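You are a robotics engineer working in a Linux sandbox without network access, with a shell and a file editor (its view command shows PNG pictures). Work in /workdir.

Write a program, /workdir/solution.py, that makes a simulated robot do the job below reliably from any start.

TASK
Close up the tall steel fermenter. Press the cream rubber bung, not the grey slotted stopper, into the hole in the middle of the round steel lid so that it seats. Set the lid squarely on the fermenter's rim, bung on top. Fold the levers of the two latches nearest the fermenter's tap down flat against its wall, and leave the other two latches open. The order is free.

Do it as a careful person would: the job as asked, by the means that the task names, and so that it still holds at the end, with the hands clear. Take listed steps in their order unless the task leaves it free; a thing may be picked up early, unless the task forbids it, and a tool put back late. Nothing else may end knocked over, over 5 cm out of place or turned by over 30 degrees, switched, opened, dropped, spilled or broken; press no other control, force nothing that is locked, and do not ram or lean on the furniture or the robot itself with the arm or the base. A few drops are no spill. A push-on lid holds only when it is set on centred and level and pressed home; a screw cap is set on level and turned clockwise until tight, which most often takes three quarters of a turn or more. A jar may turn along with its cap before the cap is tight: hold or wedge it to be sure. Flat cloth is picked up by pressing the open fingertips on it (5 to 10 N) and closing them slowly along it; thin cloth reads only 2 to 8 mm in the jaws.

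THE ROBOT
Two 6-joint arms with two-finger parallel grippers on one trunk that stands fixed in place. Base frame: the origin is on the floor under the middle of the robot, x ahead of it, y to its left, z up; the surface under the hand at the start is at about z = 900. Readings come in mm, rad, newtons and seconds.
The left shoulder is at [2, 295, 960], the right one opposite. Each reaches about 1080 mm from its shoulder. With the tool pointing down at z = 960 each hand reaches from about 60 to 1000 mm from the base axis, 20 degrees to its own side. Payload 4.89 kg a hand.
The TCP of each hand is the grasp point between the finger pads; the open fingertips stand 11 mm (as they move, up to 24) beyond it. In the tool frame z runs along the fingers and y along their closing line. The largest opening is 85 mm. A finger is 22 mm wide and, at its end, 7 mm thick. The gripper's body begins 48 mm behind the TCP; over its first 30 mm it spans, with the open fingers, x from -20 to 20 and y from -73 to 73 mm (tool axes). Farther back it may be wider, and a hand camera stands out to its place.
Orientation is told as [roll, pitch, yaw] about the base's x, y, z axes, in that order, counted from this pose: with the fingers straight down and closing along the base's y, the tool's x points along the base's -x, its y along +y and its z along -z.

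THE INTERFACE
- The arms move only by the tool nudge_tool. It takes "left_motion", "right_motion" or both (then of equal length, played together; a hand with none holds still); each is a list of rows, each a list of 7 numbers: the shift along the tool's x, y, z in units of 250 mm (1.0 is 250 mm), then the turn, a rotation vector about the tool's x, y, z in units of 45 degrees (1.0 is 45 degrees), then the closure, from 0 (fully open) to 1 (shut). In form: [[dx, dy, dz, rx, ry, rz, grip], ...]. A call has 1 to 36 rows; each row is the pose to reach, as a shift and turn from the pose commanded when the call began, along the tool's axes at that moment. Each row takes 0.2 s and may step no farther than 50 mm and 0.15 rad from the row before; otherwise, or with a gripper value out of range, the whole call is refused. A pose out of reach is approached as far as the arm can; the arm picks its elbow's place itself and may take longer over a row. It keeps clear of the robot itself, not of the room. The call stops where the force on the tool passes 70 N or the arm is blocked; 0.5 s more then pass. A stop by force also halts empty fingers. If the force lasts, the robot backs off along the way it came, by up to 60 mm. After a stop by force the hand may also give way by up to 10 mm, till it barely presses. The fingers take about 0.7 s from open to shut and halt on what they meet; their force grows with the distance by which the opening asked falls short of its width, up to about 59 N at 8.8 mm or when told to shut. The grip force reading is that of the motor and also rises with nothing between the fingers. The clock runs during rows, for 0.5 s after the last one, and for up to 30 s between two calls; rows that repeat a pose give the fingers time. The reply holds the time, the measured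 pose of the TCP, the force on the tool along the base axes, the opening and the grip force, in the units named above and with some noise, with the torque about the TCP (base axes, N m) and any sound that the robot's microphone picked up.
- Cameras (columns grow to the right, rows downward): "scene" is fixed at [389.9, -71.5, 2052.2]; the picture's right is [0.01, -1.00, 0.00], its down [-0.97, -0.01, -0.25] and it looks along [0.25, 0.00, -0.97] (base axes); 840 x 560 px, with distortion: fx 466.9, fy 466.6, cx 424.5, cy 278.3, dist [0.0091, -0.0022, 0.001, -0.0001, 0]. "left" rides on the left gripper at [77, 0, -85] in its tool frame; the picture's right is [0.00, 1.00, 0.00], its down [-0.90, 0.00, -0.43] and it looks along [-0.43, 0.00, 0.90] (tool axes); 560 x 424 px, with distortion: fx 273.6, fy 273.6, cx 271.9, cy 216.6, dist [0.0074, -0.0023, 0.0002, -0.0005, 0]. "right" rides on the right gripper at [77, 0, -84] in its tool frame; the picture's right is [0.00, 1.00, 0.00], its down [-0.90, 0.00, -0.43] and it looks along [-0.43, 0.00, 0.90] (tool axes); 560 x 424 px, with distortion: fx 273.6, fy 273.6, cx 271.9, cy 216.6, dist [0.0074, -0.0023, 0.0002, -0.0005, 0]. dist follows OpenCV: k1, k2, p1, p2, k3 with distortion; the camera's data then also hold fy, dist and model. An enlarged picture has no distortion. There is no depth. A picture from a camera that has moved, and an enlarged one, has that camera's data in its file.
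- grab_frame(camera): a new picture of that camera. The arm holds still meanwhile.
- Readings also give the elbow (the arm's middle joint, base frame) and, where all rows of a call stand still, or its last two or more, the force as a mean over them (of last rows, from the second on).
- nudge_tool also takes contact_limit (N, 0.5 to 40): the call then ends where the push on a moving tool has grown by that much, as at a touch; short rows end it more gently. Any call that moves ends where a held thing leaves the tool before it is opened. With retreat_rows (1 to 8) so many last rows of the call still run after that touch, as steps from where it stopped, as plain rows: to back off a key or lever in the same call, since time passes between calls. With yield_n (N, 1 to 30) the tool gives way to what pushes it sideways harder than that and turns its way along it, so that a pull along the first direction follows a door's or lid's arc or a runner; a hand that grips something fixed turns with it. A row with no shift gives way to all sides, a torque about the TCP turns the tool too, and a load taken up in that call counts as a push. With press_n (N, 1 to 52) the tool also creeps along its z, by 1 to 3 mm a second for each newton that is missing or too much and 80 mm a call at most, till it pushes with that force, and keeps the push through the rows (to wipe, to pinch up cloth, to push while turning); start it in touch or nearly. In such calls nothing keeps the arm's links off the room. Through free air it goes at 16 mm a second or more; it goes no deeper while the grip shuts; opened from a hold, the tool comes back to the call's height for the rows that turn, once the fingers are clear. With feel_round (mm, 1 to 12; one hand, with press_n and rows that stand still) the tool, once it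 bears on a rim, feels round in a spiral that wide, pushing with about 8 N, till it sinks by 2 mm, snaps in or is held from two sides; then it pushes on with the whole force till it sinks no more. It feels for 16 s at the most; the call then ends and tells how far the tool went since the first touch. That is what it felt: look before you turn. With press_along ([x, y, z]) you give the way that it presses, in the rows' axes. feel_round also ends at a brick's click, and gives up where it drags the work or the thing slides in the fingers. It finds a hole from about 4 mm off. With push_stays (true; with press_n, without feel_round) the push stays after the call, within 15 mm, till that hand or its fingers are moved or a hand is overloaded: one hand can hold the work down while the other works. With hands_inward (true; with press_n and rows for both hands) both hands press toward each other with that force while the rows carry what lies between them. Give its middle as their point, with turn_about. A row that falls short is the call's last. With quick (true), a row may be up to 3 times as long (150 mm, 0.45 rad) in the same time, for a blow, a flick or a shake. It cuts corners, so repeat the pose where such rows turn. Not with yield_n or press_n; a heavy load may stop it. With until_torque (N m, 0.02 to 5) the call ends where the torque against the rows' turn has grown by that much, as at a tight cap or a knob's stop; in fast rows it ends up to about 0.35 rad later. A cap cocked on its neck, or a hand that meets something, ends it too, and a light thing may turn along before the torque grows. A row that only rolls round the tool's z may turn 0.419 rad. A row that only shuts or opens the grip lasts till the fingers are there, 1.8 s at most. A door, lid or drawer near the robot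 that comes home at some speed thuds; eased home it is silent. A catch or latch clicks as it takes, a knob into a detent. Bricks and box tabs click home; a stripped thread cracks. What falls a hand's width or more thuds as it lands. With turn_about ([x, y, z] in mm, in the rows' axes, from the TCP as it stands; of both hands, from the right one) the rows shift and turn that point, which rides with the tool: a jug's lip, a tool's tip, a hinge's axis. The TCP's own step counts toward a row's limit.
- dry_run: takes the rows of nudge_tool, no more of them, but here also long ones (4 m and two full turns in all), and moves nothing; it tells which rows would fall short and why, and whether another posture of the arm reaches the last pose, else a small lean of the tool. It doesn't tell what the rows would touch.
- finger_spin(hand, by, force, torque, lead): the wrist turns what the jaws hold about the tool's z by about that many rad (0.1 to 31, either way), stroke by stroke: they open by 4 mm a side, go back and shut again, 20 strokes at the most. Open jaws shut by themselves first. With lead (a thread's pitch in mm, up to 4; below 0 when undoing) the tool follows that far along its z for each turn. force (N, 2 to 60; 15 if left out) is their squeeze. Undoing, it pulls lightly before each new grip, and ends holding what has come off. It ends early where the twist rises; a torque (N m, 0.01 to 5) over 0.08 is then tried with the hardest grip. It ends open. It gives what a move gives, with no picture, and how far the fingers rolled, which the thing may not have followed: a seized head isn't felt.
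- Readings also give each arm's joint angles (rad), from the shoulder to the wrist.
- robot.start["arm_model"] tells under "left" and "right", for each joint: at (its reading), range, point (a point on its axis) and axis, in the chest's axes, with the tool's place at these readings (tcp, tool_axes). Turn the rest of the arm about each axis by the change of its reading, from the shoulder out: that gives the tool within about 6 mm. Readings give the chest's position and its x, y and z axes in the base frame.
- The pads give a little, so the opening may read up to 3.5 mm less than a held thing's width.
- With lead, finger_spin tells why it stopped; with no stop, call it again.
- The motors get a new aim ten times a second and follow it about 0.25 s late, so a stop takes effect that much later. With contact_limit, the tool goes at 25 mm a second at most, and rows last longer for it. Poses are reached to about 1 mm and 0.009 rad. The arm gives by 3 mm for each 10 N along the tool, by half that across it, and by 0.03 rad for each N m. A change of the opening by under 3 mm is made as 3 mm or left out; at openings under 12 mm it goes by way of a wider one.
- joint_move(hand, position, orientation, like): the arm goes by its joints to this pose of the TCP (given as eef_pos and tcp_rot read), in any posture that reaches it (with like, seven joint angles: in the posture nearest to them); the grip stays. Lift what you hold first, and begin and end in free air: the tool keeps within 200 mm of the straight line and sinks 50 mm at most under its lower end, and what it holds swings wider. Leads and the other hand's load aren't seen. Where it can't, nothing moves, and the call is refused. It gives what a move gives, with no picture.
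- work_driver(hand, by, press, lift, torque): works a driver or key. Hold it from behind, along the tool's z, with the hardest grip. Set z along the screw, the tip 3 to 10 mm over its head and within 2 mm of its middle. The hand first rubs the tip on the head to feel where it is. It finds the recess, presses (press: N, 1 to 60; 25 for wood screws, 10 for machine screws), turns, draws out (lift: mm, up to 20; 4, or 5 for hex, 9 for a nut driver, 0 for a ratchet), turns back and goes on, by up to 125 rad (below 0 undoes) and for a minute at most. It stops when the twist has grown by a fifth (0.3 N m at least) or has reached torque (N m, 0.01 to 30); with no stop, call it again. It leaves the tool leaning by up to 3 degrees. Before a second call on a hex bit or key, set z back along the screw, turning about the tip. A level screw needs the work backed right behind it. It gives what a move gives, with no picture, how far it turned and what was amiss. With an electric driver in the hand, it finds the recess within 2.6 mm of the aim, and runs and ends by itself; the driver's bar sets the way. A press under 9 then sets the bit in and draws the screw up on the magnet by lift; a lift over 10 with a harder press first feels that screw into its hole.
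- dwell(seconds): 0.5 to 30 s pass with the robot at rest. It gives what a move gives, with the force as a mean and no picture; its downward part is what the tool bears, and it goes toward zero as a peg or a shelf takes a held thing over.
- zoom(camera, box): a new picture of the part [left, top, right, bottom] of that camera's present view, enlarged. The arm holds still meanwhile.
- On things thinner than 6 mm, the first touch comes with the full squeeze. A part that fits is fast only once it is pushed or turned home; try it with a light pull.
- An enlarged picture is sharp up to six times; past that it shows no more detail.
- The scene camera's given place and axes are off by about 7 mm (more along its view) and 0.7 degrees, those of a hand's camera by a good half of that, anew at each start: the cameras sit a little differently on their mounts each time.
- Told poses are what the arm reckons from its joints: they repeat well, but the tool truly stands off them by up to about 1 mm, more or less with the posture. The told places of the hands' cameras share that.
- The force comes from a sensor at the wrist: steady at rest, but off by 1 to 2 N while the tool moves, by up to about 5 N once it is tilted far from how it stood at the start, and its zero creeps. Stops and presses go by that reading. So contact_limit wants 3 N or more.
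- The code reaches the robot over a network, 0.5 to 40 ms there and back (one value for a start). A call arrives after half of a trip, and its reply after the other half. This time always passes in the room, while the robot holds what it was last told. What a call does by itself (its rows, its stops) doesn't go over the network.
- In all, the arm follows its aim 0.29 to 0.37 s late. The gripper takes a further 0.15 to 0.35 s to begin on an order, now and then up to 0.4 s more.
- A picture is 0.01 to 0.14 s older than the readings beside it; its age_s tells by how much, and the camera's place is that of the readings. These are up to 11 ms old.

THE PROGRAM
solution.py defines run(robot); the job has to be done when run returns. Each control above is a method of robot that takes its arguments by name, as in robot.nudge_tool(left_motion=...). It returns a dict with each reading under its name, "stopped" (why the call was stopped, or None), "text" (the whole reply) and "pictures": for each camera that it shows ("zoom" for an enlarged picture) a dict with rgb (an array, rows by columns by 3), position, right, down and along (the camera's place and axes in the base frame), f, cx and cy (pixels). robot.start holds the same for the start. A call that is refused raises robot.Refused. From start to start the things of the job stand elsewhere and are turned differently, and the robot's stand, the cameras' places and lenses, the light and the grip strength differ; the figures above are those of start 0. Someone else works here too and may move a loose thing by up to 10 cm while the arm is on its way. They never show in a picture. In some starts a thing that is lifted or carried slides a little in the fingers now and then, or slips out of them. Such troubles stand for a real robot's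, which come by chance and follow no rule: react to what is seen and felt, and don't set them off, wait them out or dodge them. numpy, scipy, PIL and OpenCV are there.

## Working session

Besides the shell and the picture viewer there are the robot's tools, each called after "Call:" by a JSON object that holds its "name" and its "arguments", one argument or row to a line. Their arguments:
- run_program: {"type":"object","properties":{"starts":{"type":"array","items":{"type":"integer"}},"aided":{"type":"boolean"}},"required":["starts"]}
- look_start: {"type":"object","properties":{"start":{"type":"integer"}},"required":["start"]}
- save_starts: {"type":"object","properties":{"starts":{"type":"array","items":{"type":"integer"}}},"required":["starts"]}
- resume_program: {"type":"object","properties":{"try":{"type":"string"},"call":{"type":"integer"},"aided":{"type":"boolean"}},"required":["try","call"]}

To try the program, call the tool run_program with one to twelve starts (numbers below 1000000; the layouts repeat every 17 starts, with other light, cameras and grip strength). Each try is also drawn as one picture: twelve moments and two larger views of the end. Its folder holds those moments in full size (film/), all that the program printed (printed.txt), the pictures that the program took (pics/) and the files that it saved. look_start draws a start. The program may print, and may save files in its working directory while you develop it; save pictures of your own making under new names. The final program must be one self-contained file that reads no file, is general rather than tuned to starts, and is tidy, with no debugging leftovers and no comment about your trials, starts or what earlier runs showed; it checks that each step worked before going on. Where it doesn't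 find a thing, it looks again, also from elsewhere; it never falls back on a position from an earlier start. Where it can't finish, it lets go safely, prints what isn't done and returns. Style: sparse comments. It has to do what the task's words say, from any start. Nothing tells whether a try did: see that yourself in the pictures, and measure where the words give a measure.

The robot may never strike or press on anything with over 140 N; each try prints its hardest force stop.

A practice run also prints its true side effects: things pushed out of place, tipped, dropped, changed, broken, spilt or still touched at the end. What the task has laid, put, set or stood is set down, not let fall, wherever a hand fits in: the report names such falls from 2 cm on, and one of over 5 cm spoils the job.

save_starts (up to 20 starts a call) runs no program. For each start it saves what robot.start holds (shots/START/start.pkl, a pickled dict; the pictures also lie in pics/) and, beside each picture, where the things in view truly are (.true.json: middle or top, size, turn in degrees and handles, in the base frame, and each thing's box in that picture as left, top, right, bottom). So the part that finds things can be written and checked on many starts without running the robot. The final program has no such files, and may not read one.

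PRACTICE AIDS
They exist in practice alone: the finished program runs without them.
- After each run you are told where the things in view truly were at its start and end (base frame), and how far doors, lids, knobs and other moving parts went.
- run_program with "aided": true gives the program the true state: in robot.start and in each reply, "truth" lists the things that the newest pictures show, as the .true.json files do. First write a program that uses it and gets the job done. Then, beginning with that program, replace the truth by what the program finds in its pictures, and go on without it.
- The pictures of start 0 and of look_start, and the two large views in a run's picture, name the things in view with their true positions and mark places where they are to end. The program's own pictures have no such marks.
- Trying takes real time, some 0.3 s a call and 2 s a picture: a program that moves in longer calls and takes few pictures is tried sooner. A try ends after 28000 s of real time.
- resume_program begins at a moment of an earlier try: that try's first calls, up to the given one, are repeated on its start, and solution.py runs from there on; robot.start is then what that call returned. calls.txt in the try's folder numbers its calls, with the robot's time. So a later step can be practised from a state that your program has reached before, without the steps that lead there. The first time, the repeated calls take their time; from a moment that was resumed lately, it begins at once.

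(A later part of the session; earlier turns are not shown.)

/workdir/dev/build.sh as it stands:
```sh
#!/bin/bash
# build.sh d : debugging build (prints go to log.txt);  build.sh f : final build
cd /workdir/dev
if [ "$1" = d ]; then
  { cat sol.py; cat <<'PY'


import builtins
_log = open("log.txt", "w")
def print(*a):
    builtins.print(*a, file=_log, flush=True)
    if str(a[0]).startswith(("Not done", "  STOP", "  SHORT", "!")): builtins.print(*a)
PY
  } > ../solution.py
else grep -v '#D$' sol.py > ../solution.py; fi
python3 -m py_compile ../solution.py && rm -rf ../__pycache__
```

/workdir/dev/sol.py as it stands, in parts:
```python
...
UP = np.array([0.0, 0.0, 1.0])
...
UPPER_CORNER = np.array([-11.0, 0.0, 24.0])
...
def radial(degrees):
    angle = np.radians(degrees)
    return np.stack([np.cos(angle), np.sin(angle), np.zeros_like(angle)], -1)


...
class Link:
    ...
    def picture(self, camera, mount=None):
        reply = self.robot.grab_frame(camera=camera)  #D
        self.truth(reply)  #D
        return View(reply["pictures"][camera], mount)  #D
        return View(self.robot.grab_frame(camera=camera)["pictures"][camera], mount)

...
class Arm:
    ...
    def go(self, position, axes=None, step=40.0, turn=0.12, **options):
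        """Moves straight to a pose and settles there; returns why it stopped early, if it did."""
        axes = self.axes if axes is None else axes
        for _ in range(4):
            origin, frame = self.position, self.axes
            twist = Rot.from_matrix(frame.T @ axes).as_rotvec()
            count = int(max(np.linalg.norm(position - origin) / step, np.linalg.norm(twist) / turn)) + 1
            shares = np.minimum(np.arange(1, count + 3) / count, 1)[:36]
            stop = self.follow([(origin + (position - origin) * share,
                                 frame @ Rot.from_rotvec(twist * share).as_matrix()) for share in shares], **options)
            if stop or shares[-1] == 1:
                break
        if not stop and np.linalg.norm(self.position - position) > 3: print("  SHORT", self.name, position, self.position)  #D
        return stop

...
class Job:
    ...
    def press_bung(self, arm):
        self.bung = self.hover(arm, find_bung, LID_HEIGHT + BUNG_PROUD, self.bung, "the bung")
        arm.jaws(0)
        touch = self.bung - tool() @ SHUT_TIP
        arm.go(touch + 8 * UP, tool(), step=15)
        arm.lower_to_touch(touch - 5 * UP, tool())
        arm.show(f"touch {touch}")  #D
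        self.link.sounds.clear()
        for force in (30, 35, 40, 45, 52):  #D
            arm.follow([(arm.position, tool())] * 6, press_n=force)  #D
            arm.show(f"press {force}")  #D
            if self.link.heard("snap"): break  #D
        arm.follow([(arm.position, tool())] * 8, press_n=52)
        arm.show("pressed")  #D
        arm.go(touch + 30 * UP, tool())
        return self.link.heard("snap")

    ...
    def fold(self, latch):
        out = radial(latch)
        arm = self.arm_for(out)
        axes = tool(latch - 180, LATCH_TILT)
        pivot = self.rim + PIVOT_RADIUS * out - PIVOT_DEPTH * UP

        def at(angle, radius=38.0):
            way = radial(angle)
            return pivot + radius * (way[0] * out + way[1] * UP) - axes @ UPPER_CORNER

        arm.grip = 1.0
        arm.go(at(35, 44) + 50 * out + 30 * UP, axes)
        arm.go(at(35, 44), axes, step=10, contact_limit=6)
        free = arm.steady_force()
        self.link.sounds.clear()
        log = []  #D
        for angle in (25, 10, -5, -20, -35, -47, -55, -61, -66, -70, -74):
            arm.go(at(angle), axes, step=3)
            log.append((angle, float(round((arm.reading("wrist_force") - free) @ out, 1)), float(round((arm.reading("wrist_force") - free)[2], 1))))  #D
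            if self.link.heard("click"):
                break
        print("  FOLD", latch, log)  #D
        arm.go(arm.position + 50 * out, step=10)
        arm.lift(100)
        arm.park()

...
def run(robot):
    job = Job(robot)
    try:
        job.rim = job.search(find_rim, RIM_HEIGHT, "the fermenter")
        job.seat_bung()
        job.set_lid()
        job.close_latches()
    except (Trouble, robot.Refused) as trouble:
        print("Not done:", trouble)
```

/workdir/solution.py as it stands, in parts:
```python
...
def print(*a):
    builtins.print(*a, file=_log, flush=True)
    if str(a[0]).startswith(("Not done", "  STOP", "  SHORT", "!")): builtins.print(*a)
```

```bash
cd /workdir; for s in 1 4; do grep -v -E '^     (hole|bung|cream|rim) ' runs/011_start$s/log.txt | cut -c1-220; done
```

```text
      TRUE 5.5 fermenter lid [421.0, -137.0, 915.0] 0 [900.0, 931.0]
      TRUE 5.5 fermenter rim [817.0, -63.0, 1217.0] None None
      TRUE 10.6 drilled bung [450.0, 130.0, 912.0] 0 [900.0, 925.0]
  MOUNT left 6 [  1.4  -2.2 -10.6] [ 0.3 -0.   0.2] mark [ 421.1 -136.   929.3] res 1.33
  bung gripped t=36.5 left [450.9 131.3 935.4] [ 0.  -0.2  0. ] F [-0.4 -0.5  1.2] T [ 6. -3.  0.] w 32.3 g 47.6
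      TRUE 36.5 drilled bung [450.0, 131.0, 913.0] 0 [900.0, 925.0]
  held [-0.3  0.9 12. ]
  bung lifted t=38.4 left [450.9 131.3 977.9] [ 0.  -0.2  0. ] F [ 0.  -0.2 -0.6] T [ 5. -2. -1.] w 32.3 g 47.1
      TRUE 38.4 drilled bung [450.0, 131.0, 955.0] 0 [942.0, 967.0]
  held [-0.1  1.  12. ]
      TRUE 42.5 drilled bung [464.0, -136.0, 955.0] 1 [942.0, 968.0]
  held [ 0.3  1.  12. ]
  bung carried t=42.5 left [ 465.7 -135.8  977.9] [0.1 0.3 0. ] F [-0.2  0.2 -0.1] T [-1. -3.  0.] w 32.3 g 47.7
  above hole t=45.9 left [ 420.9 -138.1  971.1] [-0.1 -0.3  0. ] F [ 0.2  0.  -0.1] T [ 1.  3. -1.] w 35.5 g 47.8
  inserted [ 421.2 -137.   953.8] t=48.4 left [ 421.2 -136.8  954.4] [-0.3  0.1  0. ] F [ 0.4 -0.5  0.9] T [6. 2. 1.] w 35.5 g 47.6
      TRUE 54.2 fermenter lid [420.0, -137.0, 915.0] 0 [900.0, 931.0]
      TRUE 54.2 drilled bung [420.0, -137.0, 932.0] 0 [919.0, 944.0]
  touch [ 421.3 -135.9  965.8] t=60.1 left [ 421.2 -135.8  967.8] [0.3 0.1 0. ] F [ 0.  -0.3  0.7] T [ 6. -3.  0.] w 0.0 g 34.6
  press 30 t=62.0 left [ 421.4 -135.8  967.5] [-0.4 -0.2 -0.1] F [-4.   5.6 31.4] T [22. 22. -3.] w 0.0 g 38.1
  press 35 t=63.8 left [ 421.4 -135.9  967.5] [-0.1 -0.3 -0.1] F [-4.8  5.9 35.7] T [26. 19.  1.] w 0.0 g 37.5
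  press 40 t=65.7 left [ 421.6 -135.9  967.4] [0.  0.1 0.3] F [-4.7  6.3 40.2] T [23. 17. -1.] w 0.0 g 38.1
   67.5 heard: snap
  press 45 t=67.5 left [ 421.4 -135.9  966.5] [ 0.2  0.  -0.1] F [-5.4  7.2 44.1] T [22. 24.  2.] w 0.0 g 37.8
  pressed t=69.8 left [ 421.5 -135.7  966.5] [-0.2  0.1 -0.1] F [-6.6  8.2 50.8] T [31. 24.  1.] w 0.0 g 37.5
  SHORT left [ 421.3 -135.9  995.8] [ 420.6 -136.1  971.5]
  SNAP True
  SHORT left [ 300.  430. 1300.] [ 303.1  429.9 1300.1]
  RIM [ 824.4  -47.7 1215.3] 0.88 1.015 [ 817.4  -48.9 1227.7] levers 0.58 tap 200.25 0.34 0.19 [236. 146. 326.  56.]
      TRUE 80.5 drilled bung [420.0, -137.0, 930.0] 0 [918.0, 943.0]
  MOUNT right 6 [ 0.9  4.9 -9.7] [ 0.1  0.1 -0.1] mark [ 420.3 -137.3  942.3] res 1.21
  lid touch [ 414.8 -145.9  949.5] t=108.9 right [ 414.4 -145.5  951.2] [  0.  -49.8  58.2] F [-0.1  2.1  0.3] T [ -4. -10. -13.] w 60.5 g 0.1
  lid gripped t=113.1 right [ 415.  -146.4  955.4] [ -0.2 -49.8  58.4] F [ 1.1  2.6 -0.5] T [ -4. -12. -11.] w 35.5 g 46.4
      TRUE 113.1 fermenter lid [421.0, -137.0, 915.0] 0 [900.0, 931.0]
      TRUE 113.1 drilled bung [421.0, -137.0, 930.0] 0 [918.0, 943.0]
  lid lifted 4.2 t=116.0 right [ 414.6 -146.2  970.2] [ -0.1 -49.7  58.3] F [ 0.4  2.1 -5.2] T [ -2.  -9. -12.] w 35.5 g 46.6
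      TRUE 116.0 fermenter lid [421.0, -137.0, 930.0] 0 [915.0, 946.0]
      TRUE 116.0 drilled bung [421.0, -137.0, 946.0] 0 [933.0, 958.0]
  lid up t=121.3 right [ 409.3 -144.2 1314.3] [  0.  -50.4  25.5] F [ 0.6  2.8 -4.1] T [-11.   4. -28.] w 35.5 g 46.2
      TRUE 121.3 fermenter lid [420.0, -139.0, 1275.0] 1 [1258.0, 1292.0]
      TRUE 121.3 drilled bung [420.0, -140.0, 1290.0] 1 [1277.0, 1303.0]
  lid over t=126.6 right [ 815.1  -50.8 1313.6] [  0.1 -50.1  26. ] F [ 0.4  2.5 -3.8] T [-11.   7. -24.] w 35.5 g 46.3
      TRUE 126.6 fermenter lid [825.0, -46.0, 1274.0] 0 [1258.0, 1291.0]
      TRUE 126.6 drilled bung [825.0, -46.0, 1289.0] 0 [1277.0, 1302.0]
  LID 41.3 [ 9.2 16.8  0. ] 0.76 1.01
  lid over t=129.9 right [ 806.2  -67.5 1283. ] [  0.1 -50.   26. ] F [ 0.2  2.5 -2.8] T [-12.  14. -24.] w 35.5 g 45.9
      TRUE 129.9 fermenter lid [816.0, -63.0, 1243.0] 0 [1227.0, 1260.0]
      TRUE 129.9 drilled bung [816.0, -63.0, 1259.0] 0 [1246.0, 1271.0]
  LID 10.6 [-0.4  0.   0. ] 0.74 1.01
  lid over t=132.8 right [ 807.1  -67.  1281.7] [  0.1 -49.8  25.5] F [ 0.7  2.4 -3.4] T [ -8.  15. -21.] w 35.5 g 46.4
      TRUE 132.8 fermenter lid [817.0, -63.0, 1242.0] 0 [1226.0, 1258.0]
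      TRUE 132.8 drilled bung [817.0, -63.0, 1257.0] 0 [1245.0, 1270.0]
  LID 9.3 [0.4 0.3 0. ] 0.74 1.005
      TRUE 134.5 fermenter lid [816.0, -63.0, 1243.0] 0 [1226.0, 1260.0]
      TRUE 134.5 drilled bung [816.0, -63.0, 1258.0] 0 [1245.0, 1271.0]
  lid down [ 815.2  -62.3 1209.3] t=137.0 right [ 805.8  -67.2 1266.3] [ -0.3 -50.1  26.3] F [ 0.6  2.5 -1.6] T [-12.  14. -22.] w 35.5 g 45.8
      TRUE 137.0 fermenter lid [816.0, -63.0, 1227.0] 0 [1211.0, 1242.0]
      TRUE 137.0 drilled bung [816.0, -63.0, 1242.0] 0 [1229.0, 1255.0]
  LID -6.0 [-0.4  0.3  0. ] 0.72 1.005
  SHORT right [ 300. -430. 1300.] [ 300. -429. 1304.]
  LID -6.0 [-0.5  0.2  0. ] 0.81 1.005
   168.1 heard: click
  FOLD 236.0 [(25, 2.2, 0.6), (10, -0.0, 0.2), (-5, 0.0, -0.1), (-20, -0.4, 0.2), (-35, -0.6, -0.1), (-47, 0.1, -0.4), (-55, -0.5, -0.7), (-61, 0.6, -0.2), (-66, -0.1, -0.6)]
   198.3 heard: click
  FOLD 146.0 [(25, 4.7, 1.7), (10, -0.3, 0.0), (-5, -0.5, 0.3), (-20, -0.3, 1.1), (-35, -0.1, 0.1), (-47, -0.3, 0.3), (-55, -0.7, 0.4), (-61, 0.3, 0.3), (-66, 0.0, -0.2)]
  LEVERS [24.  15.7 34.6 38.8]
      TRUE 5.1 fermenter lid [439.0, 16.0, 915.0] 0 [900.0, 931.0]
      TRUE 5.1 fermenter rim [867.0, 37.0, 1217.0] None None
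      TRUE 9.2 drilled bung [500.0, 230.0, 912.0] 0 [900.0, 925.0]
  MOUNT left 6 [-1.   1.4 -0.1] [-0.2  0.4  0.4] mark [437.2  16.  929. ] res 0.94
  bung gripped t=34.5 left [498.5 229.4 935. ] [ 0.  -0.1  0. ] F [-0.4  0.5  2.9] T [-2.  0. -2.] w 31.9 g 60.4
      TRUE 34.5 drilled bung [500.0, 230.0, 913.0] 1 [900.0, 925.0]
  held [-1.1  0.1 12. ]
  bung lifted t=36.3 left [499.4 229.8 977.6] [ 0.1 -0.1  0. ] F [ 0.1  1.  -0.2] T [-15.   0.  -2.] w 31.9 g 60.3
      TRUE 36.3 drilled bung [501.0, 230.0, 955.0] 1 [943.0, 968.0]
  held [-0.8 -0.1 12. ]
      TRUE 39.8 drilled bung [483.0, 16.0, 957.0] 0 [944.0, 969.0]
  held [-0.7 -0.1 12. ]
  bung carried t=39.8 left [482.2  15.8 979.3] [-0.2  0.1  0. ] F [-0.2  0.9 -0.5] T [-9. -3.  0.] w 31.9 g 60.2
  above hole t=43.3 left [437.7  15.7 970.5] [-0.2  0.1  0. ] F [ 0.2  0.4 -0.1] T [-3.  3.  0.] w 35.7 g 64.3
  inserted [437.   16.  953.5] t=45.6 left [437.4  16.  954. ] [0.3 0.  0. ] F [-0.5  0.3  1. ] T [-2. -9.  0.] w 35.7 g 65.4
      TRUE 51.5 fermenter lid [438.0, 16.0, 915.0] 0 [900.0, 931.0]
      TRUE 51.5 drilled bung [438.0, 16.0, 932.0] 0 [919.0, 944.0]
  touch [437.8  16.  965.5] t=56.9 left [437.6  16.  967.6] [-0.1  0.1  0. ] F [-0.5  0.2  1.2] T [-5. -2.  2.] w 0.0 g 51.6
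  press 30 t=58.7 left [437.8  15.9 967.3] [-0.1 -0.4  0. ] F [-5.6  2.1 30. ] T [ 6. 20.  1.] w 0.0 g 54.6
  press 35 t=60.5 left [437.9  15.8 967.2] [ 0.  -0.2  0. ] F [-5.7  5.  34.3] T [13. 12.  1.] w 0.0 g 55.4
   62.4 heard: snap
  press 40 t=62.4 left [438.   15.9 966.1] [0. 0. 0.] F [-7.   6.1 41.7] T [16. 17.  0.] w 0.0 g 55.0
  pressed t=64.6 left [438.   15.9 966.1] [-0.1  0.  -0.1] F [-8.9  7.6 53.2] T [21. 25. -1.] w 0.0 g 54.8
  SHORT left [437.8  16.  995.5] [437.9  15.7 973.4]
  SNAP True
      TRUE 71.0 fermenter lid [439.0, 16.0, 915.0] 0 [900.0, 931.0]
  RIM [ 878.1   51.2 1215. ] 0.85 1.0 [ 878.1   51.2 1215. ] levers 0.46 tap 199.25 0.36 0.17 [235.8 145.8 325.8  55.8]
      TRUE 76.6 drilled bung [439.0, 16.0, 930.0] 0 [918.0, 943.0]
  lid touch [433.7  25.  949.2] t=86.2 left [433.   25.  950.7] [ -0.2 -50.2 -66.9] F [1.  0.9 3.8] T [ 24.  26. -11.] w 60.1 g 0.2
  lid gripped t=90.2 left [433.8  24.6 955.3] [  0.1 -49.8 -67.1] F [1.3 0.8 2.5] T [ 18.  30. -17.] w 35.7 g 61.7
      TRUE 90.2 fermenter lid [438.0, 16.0, 915.0] 0 [900.0, 931.0]
      TRUE 90.2 drilled bung [438.0, 16.0, 930.0] 0 [918.0, 943.0]
  lid lifted 3.9 t=93.1 left [434.2  25.  969.5] [  0.2 -49.8 -67.2] F [ 1.5  0.8 -1.4] T [ 25.  33. -21.] w 35.7 g 62.3
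      TRUE 93.1 fermenter lid [439.0, 16.0, 930.0] 0 [914.0, 945.0]
      TRUE 93.1 drilled bung [439.0, 16.0, 945.0] 0 [932.0, 957.0]
  lid up t=98.1 left [ 429.    21.  1315.1] [ -0.3 -50.2 -24. ] F [ 0.1  0.4 -0.1] T [13. 55. -9.] w 35.7 g 62.6
      TRUE 98.1 fermenter lid [438.0, 17.0, 1275.0] 1 [1259.0, 1292.0]
      TRUE 98.1 drilled bung [438.0, 17.0, 1291.0] 1 [1278.0, 1303.0]
  lid over t=103.8 left [ 869.5   54.8 1312.3] [ -0.4 -50.  -24. ] F [-0.3  0.9 -0.1] T [  9.  48. -10.] w 35.7 g 62.3
      TRUE 103.8 fermenter lid [878.0, 50.0, 1273.0] 0 [1256.0, 1289.0]
      TRUE 103.8 drilled bung [878.0, 51.0, 1288.0] 0 [1275.0, 1300.0]
  LID 40.0 [11.8 12.9  0. ] 0.73 1.015
  lid over t=106.9 left [ 857.5   41.8 1282.1] [  0.4 -49.8 -24.5] F [-0.2  0.7 -0.4] T [10. 48. -8.] w 35.7 g 62.8
      TRUE 106.9 fermenter lid [867.0, 38.0, 1242.0] 0 [1227.0, 1258.0]
      TRUE 106.9 drilled bung [867.0, 38.0, 1258.0] 0 [1245.0, 1270.0]
  LID 9.8 [0.4 0.4 0. ] 0.7 1.01
  lid over t=109.6 left [ 857.3   40.9 1281.8] [ -0.4 -49.8 -24. ] F [-0.1  1.2  0.3] T [ 10.  54. -15.] w 35.7 g 63.2
      TRUE 109.6 fermenter lid [866.0, 37.0, 1242.0] 0 [1226.0, 1259.0]
      TRUE 109.6 drilled bung [866.0, 37.0, 1257.0] 0 [1245.0, 1270.0]
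  LID 9.5 [-0.1 -1.2  0. ] 0.68 1.01
      TRUE 111.1 fermenter lid [866.0, 38.0, 1243.0] 0 [1227.0, 1260.0]
      TRUE 111.1 drilled bung [866.0, 38.0, 1258.0] 0 [1246.0, 1271.0]
  lid down [ 865.8   38.2 1209.1] t=113.7 left [ 856.9   42.  1266.4] [  0.3 -50.  -24.5] F [-0.5  0.8  1.9] T [  4.  48. -11.] w 35.7 g 62.6
      TRUE 113.7 fermenter lid [866.0, 38.0, 1227.0] 0 [1211.0, 1242.0]
      TRUE 113.7 drilled bung [866.0, 38.0, 1242.0] 0 [1229.0, 1255.0]
  LID -6.0 [-0.5  0.3  0. ] 0.66 1.01
  LID -6.0 [-0.6  0.5  0. ] 0.8 1.01
   143.2 heard: click
  FOLD 235.75 [(25, 1.9, -0.3), (10, -0.0, -0.8), (-5, 0.4, -1.1), (-20, 0.2, -1.3), (-35, 0.4, -0.8), (-47, -0.3, -0.7), (-55, 0.5, -1.3), (-61, 0.9, -0.4)]
   173.6 heard: click
  FOLD 145.75 [(25, 1.8, 0.7), (10, 0.0, 0.4), (-5, -0.4, 0.2), (-20, -0.3, 0.1), (-35, -0.0, -0.4), (-47, -0.3, 0.4), (-55, 0.3, -0.1), (-61, 0.1, 0.0), (-66, 0.0, 0.4)]
  LEVERS [ 9.9  8.1 28.3 41.3]
```

View /workdir/runs/011_start1/film.png

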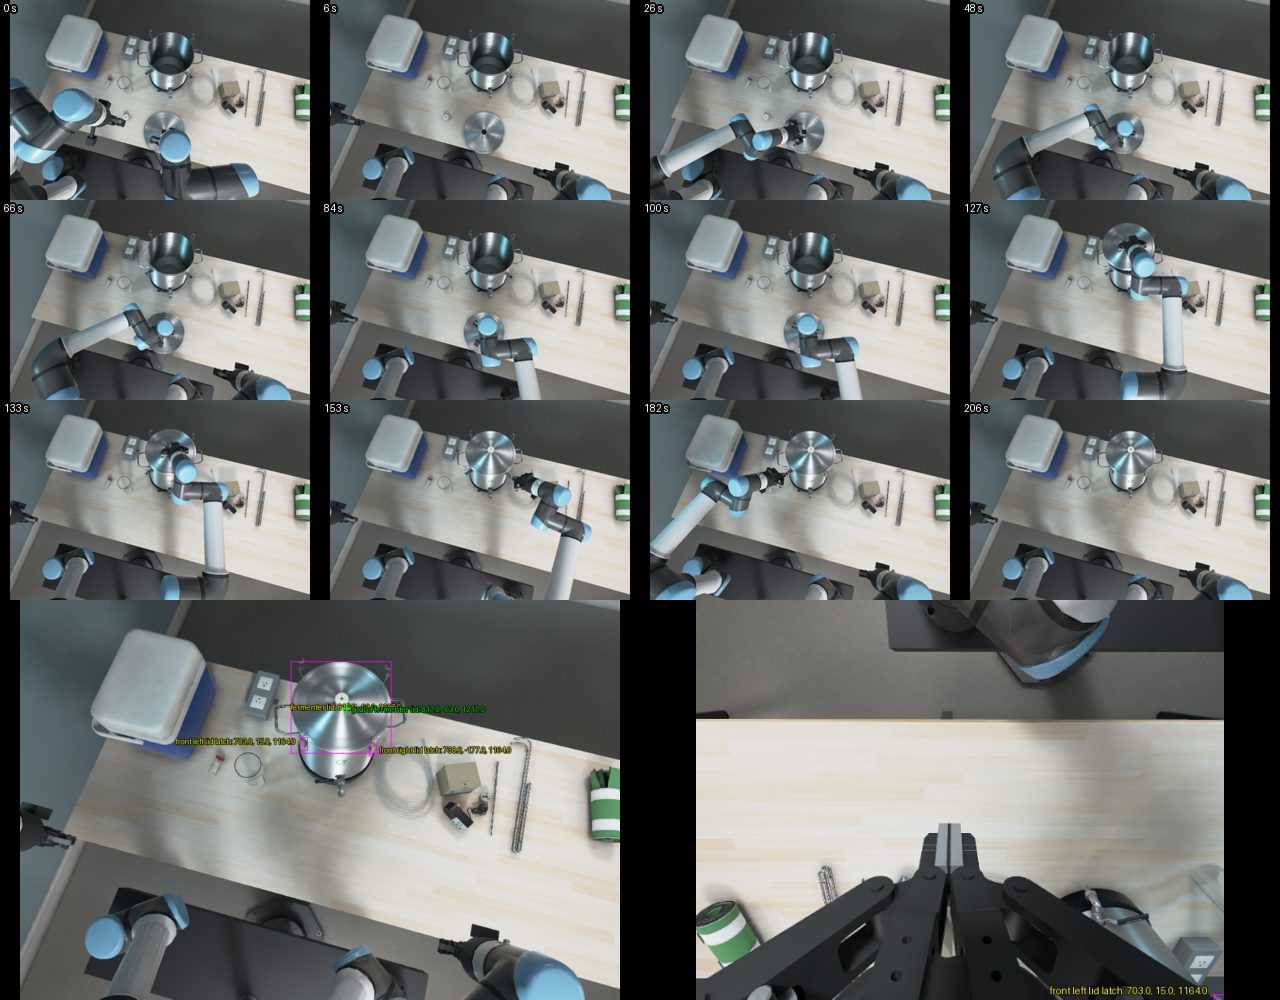

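```bash
cd /workdir/dev; python3 - <<'EOF'
s=open('sol.py').read()
s=s.replace('''            if stop or shares[-1] == 1:
                break
''','''            if stop or np.linalg.norm(self.position - position) < 5 and shares[-1] == 1:
                break
''').replace("np.linalg.norm(self.position - position) > 3: print","np.linalg.norm(self.position - position) > 5: print")
s=s.replace('''        def at(angle, radius=38.0):
            way = radial(angle)
            return pivot + radius * (way[0] * out + way[1] * UP) - axes @ UPPER_CORNER
''','''        def at(angle):
            way = radial(angle) * (38 + 0.14 * max(angle, 0))
            return pivot + way[0] * out + way[1] * UP - axes @ UPPER_CORNER
''').replace("at(35, 44)","at(38)").replace("(25, 10, -5, -20, -35, -47, -55, -61, -66, -70, -74)","(24, 10, -10, -30, -48, -58, -63, -67, -71, -74)")
s=s.replace("for force in (30, 35, 40, 45, 52):  #D","for force in (35, 40, 45, 48):  #D")
s=s.replace('''        print("Not done:", trouble)
''','''        print("Not done:", trouble)
        for camera in ("left", "right", "scene"): job.link.picture(camera)  #D
''')
open('sol.py','w').write(s)
EOF
./build.sh d
```

```text
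(no output)
```

Call:
{"name": "run_program", "arguments": {
  "starts": [2,3,5,7,8,10,11,12],
  "aided": true
}}

```text
start 2: the program ran to its end; ended at 198 s after 147 calls; force stops 0; side effects: none; picture: runs/012_start2/film.png
truly, at the start (base frame, mm): fermenter lid middle [507.0, -136.0, 915.0], turned -177.0 degrees; fermenter rim top [917.0, -63.0, 1217.0], turned -90.0 degrees; front right lid latch middle [829.0, -191.0, 1188.0], turned to 100.0 degrees (shut 0.0, open 100.0); front left lid latch middle [789.0, 25.0, 1188.0], turned to 100.0 degrees (shut 0.0, open 100.0)
truly, at the end (base frame, mm): fermenter lid middle [916.0, -63.0, 1227.0], turned 154.0 degrees; fermenter rim top [917.0, -63.0, 1217.0], turned -90.0 degrees; front right lid latch middle [838.0, -177.0, 1164.0], turned to 0.0 degrees (shut 0.0, open 100.0); front left lid latch middle [803.0, 16.0, 1164.0], turned to 0.1 degrees (shut 0.0, open 100.0)
truly, parts that move: front right lid latch turns from 0 (shut) to 100 (open) degrees: 100 at the start, 0 to 100 on the way, 0 at the end; front left lid latch turns from 0 (shut) to 100 (open) degrees: 100 at the start, 0.1 to 100 on the way, 0.1 at the end; front left latch bail turns from 0 (shut) to -118 (open) degrees: -118 at the start, -118 to -0.1 on the way, -0.1 at the end; fermenter valve lever turns from 0 (shut) to 90 (open) degrees: 0 at the start, 0 to 0 on the way, 0 at the end; front right latch bail turns from 0 (shut) to -118 (open) degrees: -118 at the start, -118 to -0 on the way, -0 at the end; pump carton lid turns from 0 (shut) to 160 (open) degrees: -0 at the start, -0 to -0 on the way, -0 at the end; controller down key slides from 0 (shut) to 1 (open) mm: -0 at the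 start, -0 to -0 on the way, -0 at the end; back left latch bail turns from 0 (shut) to -118 (open) degrees: -118 at the start, -118 to -117.7 on the way, -117.7 at the end

start 3: the program ran to its end; ended at 216 s after 164 calls; force stops 0; side effects: none; picture: runs/012_start3/film.png
truly, at the start (base frame, mm): fermenter lid middle [465.0, -148.0, 915.0], turned 87.0 degrees; fermenter rim top [867.0, -13.0, 1217.0], turned -90.0 degrees; front right lid latch middle [779.0, -141.0, 1188.0], turned to 100.0 degrees (shut 0.0, open 100.0); front left lid latch middle [739.0, 75.0, 1188.0], turned to 100.0 degrees (shut 0.0, open 100.0); front left latch bail middle [731.0, 81.0, 1227.0], turned to -118.0 degrees (shut 0.0, open -118.0); front right latch bail middle [773.0, -149.0, 1227.0], turned to -118.0 degrees (shut 0.0, open -118.0)
truly, at the end (base frame, mm): fermenter lid middle [867.0, -14.0, 1227.0], turned 60.0 degrees; fermenter rim top [867.0, -13.0, 1217.0], turned -90.0 degrees; front right lid latch middle [788.0, -127.0, 1164.0], turned to 0.0 degrees (shut 0.0, open 100.0); front left lid latch middle [753.0, 65.0, 1164.0], turned to 0.1 degrees (shut 0.0, open 100.0)
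truly, parts that move: front right lid latch turns from 0 (shut) to 100 (open) degrees: 100 at the start, 0 to 100 on the way, 0 at the end; front left lid latch turns from 0 (shut) to 100 (open) degrees: 100 at the start, 0.1 to 100 on the way, 0.1 at the end; front left latch bail turns from 0 (shut) to -118 (open) degrees: -118 at the start, -118 to -0.1 on the way, -0.1 at the end; front right latch bail turns from 0 (shut) to -118 (open) degrees: -118 at the start, -118 to -0 on the way, -0 at the end; fermenter valve lever turns from 0 (shut) to 90 (open) degrees: 0 at the start, 0 to 0 on the way, -0 at the end; controller down key slides from 0 (shut) to 1 (open) mm: -0 at the start, -0 to -0 on the way, -0 at the end; controller set key slides from 0 (shut) to 1 (open) mm: -0 at the start, -0 to -0 on the way, -0 at the end; controller up key slides from 0 (shut) to 1 (open) mm: -0 at the start, -0 to -0 on the way, -0 at the end

start 5: the program ran to its end; ended at 41 s after 43 calls; force stops 0; side effects: bung tipped; picture: runs/012_start5/film.png
truly, at the start (base frame, mm): fermenter lid middle [505.0, 37.0, 915.0], turned 87.0 degrees; fermenter rim top [917.0, 37.0, 1217.0], turned -90.0 degrees; front right lid latch middle [829.0, -91.0, 1188.0], turned to 100.0 degrees (shut 0.0, open 100.0); front left lid latch middle [789.0, 125.0, 1188.0], turned to 100.0 degrees (shut 0.0, open 100.0)
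truly, at the end (base frame, mm): fermenter lid middle [505.0, 37.0, 915.0], turned 87.0 degrees; fermenter rim top [917.0, 37.0, 1217.0], turned -90.0 degrees; front right lid latch middle [829.0, -91.0, 1188.0], turned to 100.0 degrees (shut 0.0, open 100.0); front left lid latch middle [789.0, 125.0, 1188.0], turned to 100.0 degrees (shut 0.0, open 100.0); fermenter valve lever middle [763.0, 31.0, 1019.0], turned to 0.0 degrees (shut 0.0, open 90.0); pint glass middle [740.0, 280.0, 975.0], turned -90.0 degrees; front left latch bail middle [781.0, 131.0, 1227.0], turned to -118.0 degrees (shut 0.0, open -118.0); fermenter middle [888.0, 27.0, 1058.0], turned -71.0 degrees; front right latch bail middle [823.0, -99.0, 1227.0], turned to -118.0 degrees (shut 0.0, open -118.0); return hose middle [870.0, -221.0, 905.0]; feed hose middle [883.0, -227.0, 913.0]; airlock middle [725.0, 432.0, 915.0], turned -99.0 degrees; airlock bell middle [744.0, 429.0, 913.0], turned -99.0 degrees
truly, parts that move: front right lid latch turns from 0 (shut) to 100 (open) degrees: 100 at the start, 100 to 100 on the way, 100 at the end; front left lid latch turns from 0 (shut) to 100 (open) degrees: 100 at the start, 100 to 100 on the way, 100 at the end; front left latch bail turns from 0 (shut) to -118 (open) degrees: -118 at the start, -118 to -118 on the way, -118 at the end; fermenter valve lever turns from 0 (shut) to 90 (open) degrees: 0 at the start, 0 to 0 on the way, 0 at the end; front right latch bail turns from 0 (shut) to -118 (open) degrees: -118 at the start, -118 to -118 on the way, -118 at the end
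  STOP 37.5 stopped in row 5 (left hand): the held thing left the tool; the commanded pose is now the measured one
Not done: the bung did not go in

start 7: the program ran to its end; ended at 195 s after 149 calls; force stops 0; side effects: none; picture: runs/012_start7/film.png
truly, at the start (base frame, mm): fermenter lid middle [448.0, -114.0, 915.0], turned -180.0 degrees; fermenter rim top [867.0, -63.0, 1217.0], turned -90.0 degrees; front right lid latch middle [779.0, -191.0, 1188.0], turned to 100.0 degrees (shut 0.0, open 100.0); front left lid latch middle [739.0, 25.0, 1188.0], turned to 100.0 degrees (shut 0.0, open 100.0); front left latch bail middle [731.0, 31.0, 1227.0], turned to -118.0 degrees (shut 0.0, open -118.0); front right latch bail middle [773.0, -199.0, 1227.0], turned to -118.0 degrees (shut 0.0, open -118.0); drilled bung middle [500.0, 130.0, 912.0], turned -90.0 degrees
truly, at the end (base frame, mm): fermenter lid middle [866.0, -62.0, 1227.0], turned 146.0 degrees; fermenter rim top [867.0, -63.0, 1217.0], turned -90.0 degrees; front right lid latch middle [788.0, -177.0, 1164.0], turned to 0.0 degrees (shut 0.0, open 100.0); front left lid latch middle [753.0, 15.0, 1164.0], turned to 0.1 degrees (shut 0.0, open 100.0)
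truly, parts that move: front right lid latch turns from 0 (shut) to 100 (open) degrees: 100 at the start, 0 to 100 on the way, 0 at the end; front left lid latch turns from 0 (shut) to 100 (open) degrees: 100 at the start, 0.1 to 100 on the way, 0.1 at the end; front left latch bail turns from 0 (shut) to -118 (open) degrees: -118 at the start, -118 to -0.1 on the way, -0.1 at the end; front right latch bail turns from 0 (shut) to -118 (open) degrees: -118 at the start, -118 to -0 on the way, -0 at the end; fermenter valve lever turns from 0 (shut) to 90 (open) degrees: 0 at the start, 0 to 0 on the way, -0 at the end; back right latch bail turns from 0 (shut) to -118 (open) degrees: -118 at the start, -118 to -117.7 on the way, -117.7 at the end; back left latch bail turns from 0 (shut) to -118 (open) degrees: -118 at the start, -118 to -117.7 on the way, -117.7 at the end; back right lid latch turns from 0 (shut) to 100 (open) degrees: 100 at the start, 99.8 to 100 on the way, 99.8 at the end

start 8: the program ran to its end; ended at 194 s after 146 calls; force stops 0; side effects: none; picture: runs/012_start8/film.png
truly, at the start (base frame, mm): fermenter lid middle [457.0, -169.0, 915.0], turned -86.0 degrees; fermenter rim top [867.0, -63.0, 1217.0], turned -90.0 degrees; front right lid latch middle [779.0, -191.0, 1188.0], turned to 100.0 degrees (shut 0.0, open 100.0); front left lid latch middle [739.0, 25.0, 1188.0], turned to 100.0 degrees (shut 0.0, open 100.0); front left latch bail middle [731.0, 31.0, 1227.0], turned to -118.0 degrees (shut 0.0, open -118.0); front right latch bail middle [773.0, -199.0, 1227.0], turned to -118.0 degrees (shut 0.0, open -118.0)
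truly, at the end (base frame, mm): fermenter lid middle [866.0, -63.0, 1227.0], turned -116.0 degrees; fermenter rim top [867.0, -63.0, 1217.0], turned -90.0 degrees; front right lid latch middle [788.0, -177.0, 1164.0], turned to 0.0 degrees (shut 0.0, open 100.0); front left lid latch middle [753.0, 15.0, 1164.0], turned to 0.1 degrees (shut 0.0, open 100.0)
truly, parts that move: front right lid latch turns from 0 (shut) to 100 (open) degrees: 100 at the start, 0 to 100 on the way, 0 at the end; front left lid latch turns from 0 (shut) to 100 (open) degrees: 100 at the start, 0.1 to 100 on the way, 0.1 at the end; front left latch bail turns from 0 (shut) to -118 (open) degrees: -118 at the start, -118 to -0.1 on the way, -0.1 at the end; front right latch bail turns from 0 (shut) to -118 (open) degrees: -118 at the start, -118 to -0 on the way, -0 at the end; fermenter valve lever turns from 0 (shut) to 90 (open) degrees: 0 at the start, 0 to 0 on the way, -0 at the end; pump carton lid turns from 0 (shut) to 160 (open) degrees: -0 at the start, -0 to -0 on the way, -0 at the end; controller down key slides from 0 (shut) to 1 (open) mm: -0 at the start, -0 to -0 on the way, -0 at the end; controller set key slides from 0 (shut) to 1 (open) mm: -0 at the start, -0 to -0 on the way, -0 at the end

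start 10: the program ran to its end; ended at 41 s after 44 calls; force stops 0; side effects: bung tipped; picture: runs/012_start10/film.png
truly, at the start (base frame, mm): fermenter lid middle [465.0, -50.0, 915.0], turned 93.0 degrees; fermenter rim top [867.0, 37.0, 1217.0], turned -90.0 degrees; front right lid latch middle [779.0, -91.0, 1188.0], turned to 100.0 degrees (shut 0.0, open 100.0); front left lid latch middle [739.0, 125.0, 1188.0], turned to 100.0 degrees (shut 0.0, open 100.0); front left latch bail middle [731.0, 131.0, 1227.0], turned to -118.0 degrees (shut 0.0, open -118.0); front right latch bail middle [773.0, -99.0, 1227.0], turned to -118.0 degrees (shut 0.0, open -118.0)
truly, at the end (base frame, mm): fermenter lid middle [465.0, -50.0, 915.0], turned 93.0 degrees; fermenter rim top [867.0, 37.0, 1217.0], turned -90.0 degrees; front right lid latch middle [779.0, -91.0, 1188.0], turned to 100.0 degrees (shut 0.0, open 100.0); front left lid latch middle [739.0, 125.0, 1188.0], turned to 100.0 degrees (shut 0.0, open 100.0); drilled bung middle [571.0, -56.0, 922.0], turned -141.0 degrees; fermenter valve lever middle [713.0, 31.0, 1019.0], turned to 0.0 degrees (shut 0.0, open 90.0); return hose middle [820.0, -221.0, 905.0]; fermenter middle [838.0, 27.0, 1058.0], turned -71.0 degrees; front right latch bail middle [773.0, -99.0, 1227.0], turned to -118.0 degrees (shut 0.0, open -118.0); feed hose middle [833.0, -227.0, 913.0]; pint glass middle [690.0, 280.0, 975.0], turned -90.0 degrees; front left latch bail middle [731.0, 131.0, 1227.0], turned to -118.0 degrees (shut 0.0, open -118.0); temperature controller middle [743.0, -419.0, 926.0], turned -84.0 degrees
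truly, parts that move: front right lid latch turns from 0 (shut) to 100 (open) degrees: 100 at the start, 100 to 100 on the way, 100 at the end; front left lid latch turns from 0 (shut) to 100 (open) degrees: 100 at the start, 100 to 100 on the way, 100 at the end; front left latch bail turns from 0 (shut) to -118 (open) degrees: -118 at the start, -118 to -118 on the way, -118 at the end; front right latch bail turns from 0 (shut) to -118 (open) degrees: -118 at the start, -118 to -118 on the way, -118 at the end; fermenter valve lever turns from 0 (shut) to 90 (open) degrees: 0 at the start, 0 to 0 on the way, 0 at the end
  STOP 40.8 stopped in row 16 (left hand): the held thing left the tool; the commanded pose is now the measured one
Not done: the bung did not go in

start 11: the program ran to its end; ended at 193 s after 149 calls; force stops 0; side effects: none; picture: runs/012_start11/film.png
truly, at the start (base frame, mm): fermenter lid middle [459.0, -104.0, 915.0], turned -6.0 degrees; fermenter rim top [867.0, -63.0, 1217.0], turned -90.0 degrees; front right lid latch middle [779.0, -191.0, 1188.0], turned to 100.0 degrees (shut 0.0, open 100.0); front left lid latch middle [739.0, 25.0, 1188.0], turned to 100.0 degrees (shut 0.0, open 100.0); front left latch bail middle [731.0, 31.0, 1227.0], turned to -118.0 degrees (shut 0.0, open -118.0); front right latch bail middle [773.0, -199.0, 1227.0], turned to -118.0 degrees (shut 0.0, open -118.0)
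truly, at the end (base frame, mm): fermenter lid middle [867.0, -62.0, 1227.0], turned -41.0 degrees; fermenter rim top [867.0, -63.0, 1217.0], turned -90.0 degrees; front right lid latch middle [788.0, -177.0, 1164.0], turned to 0.0 degrees (shut 0.0, open 100.0); front left lid latch middle [753.0, 15.0, 1164.0], turned to 0.1 degrees (shut 0.0, open 100.0)
truly, parts that move: front right lid latch turns from 0 (shut) to 100 (open) degrees: 100 at the start, 0 to 100 on the way, 0 at the end; front left lid latch turns from 0 (shut) to 100 (open) degrees: 100 at the start, 0.1 to 100 on the way, 0.1 at the end; front left latch bail turns from 0 (shut) to -118 (open) degrees: -118 at the start, -118 to -0.1 on the way, -0.1 at the end; front right latch bail turns from 0 (shut) to -118 (open) degrees: -118 at the start, -118 to -0 on the way, -0 at the end; fermenter valve lever turns from 0 (shut) to 90 (open) degrees: 0 at the start, 0 to 0 on the way, -0 at the end; back left lid latch turns from 0 (shut) to 100 (open) degrees: 100 at the start, 99.8 to 100 on the way, 99.8 at the end; back right latch bail turns from 0 (shut) to -118 (open) degrees: -118 at the start, -118 to -117.7 on the way, -117.7 at the end; back left latch bail turns from 0 (shut) to -118 (open) degrees: -118 at the start, -118 to -117.7 on the way, -117.7 at the end

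start 12: the program ran to its end; ended at 203 s after 147 calls; force stops 0; side effects: none; picture: runs/012_start12/film.png
truly, at the start (base frame, mm): fermenter lid middle [500.0, -88.0, 915.0], turned 89.0 degrees; fermenter rim top [917.0, -13.0, 1217.0], turned -90.0 degrees; front right lid latch middle [829.0, -141.0, 1188.0], turned to 100.0 degrees (shut 0.0, open 100.0); front left lid latch middle [789.0, 75.0, 1188.0], turned to 100.0 degrees (shut 0.0, open 100.0); front left latch bail middle [781.0, 81.0, 1227.0], turned to -118.0 degrees (shut 0.0, open -118.0)
truly, at the end (base frame, mm): fermenter lid middle [917.0, -13.0, 1227.0], turned 58.0 degrees; fermenter rim top [917.0, -13.0, 1217.0], turned -90.0 degrees; front right lid latch middle [838.0, -127.0, 1164.0], turned to 0.0 degrees (shut 0.0, open 100.0); front left lid latch middle [803.0, 65.0, 1164.0], turned to 0.1 degrees (shut 0.0, open 100.0)
truly, parts that move: front right lid latch turns from 0 (shut) to 100 (open) degrees: 100 at the start, 0 to 100 on the way, 0 at the end; front left lid latch turns from 0 (shut) to 100 (open) degrees: 100 at the start, 0.1 to 100 on the way, 0.1 at the end; front left latch bail turns from 0 (shut) to -118 (open) degrees: -118 at the start, -118 to -0.1 on the way, -0.1 at the end; front right latch bail turns from 0 (shut) to -118 (open) degrees: -118 at the start, -118 to -0 on the way, -0 at the end; fermenter valve lever turns from 0 (shut) to 90 (open) degrees: 0 at the start, 0 to 0 on the way, -0 at the end; pump carton lid turns from 0 (shut) to 160 (open) degrees: -0 at the start, -0 to -0 on the way, -0 at the end; controller down key slides from 0 (shut) to 1 (open) mm: -0 at the start, -0 to -0 on the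 way, -0 at the end; back left latch bail turns from 0 (shut) to -118 (open) degrees: -118 at the start, -118 to -117.7 on the way, -117.7 at the end
```

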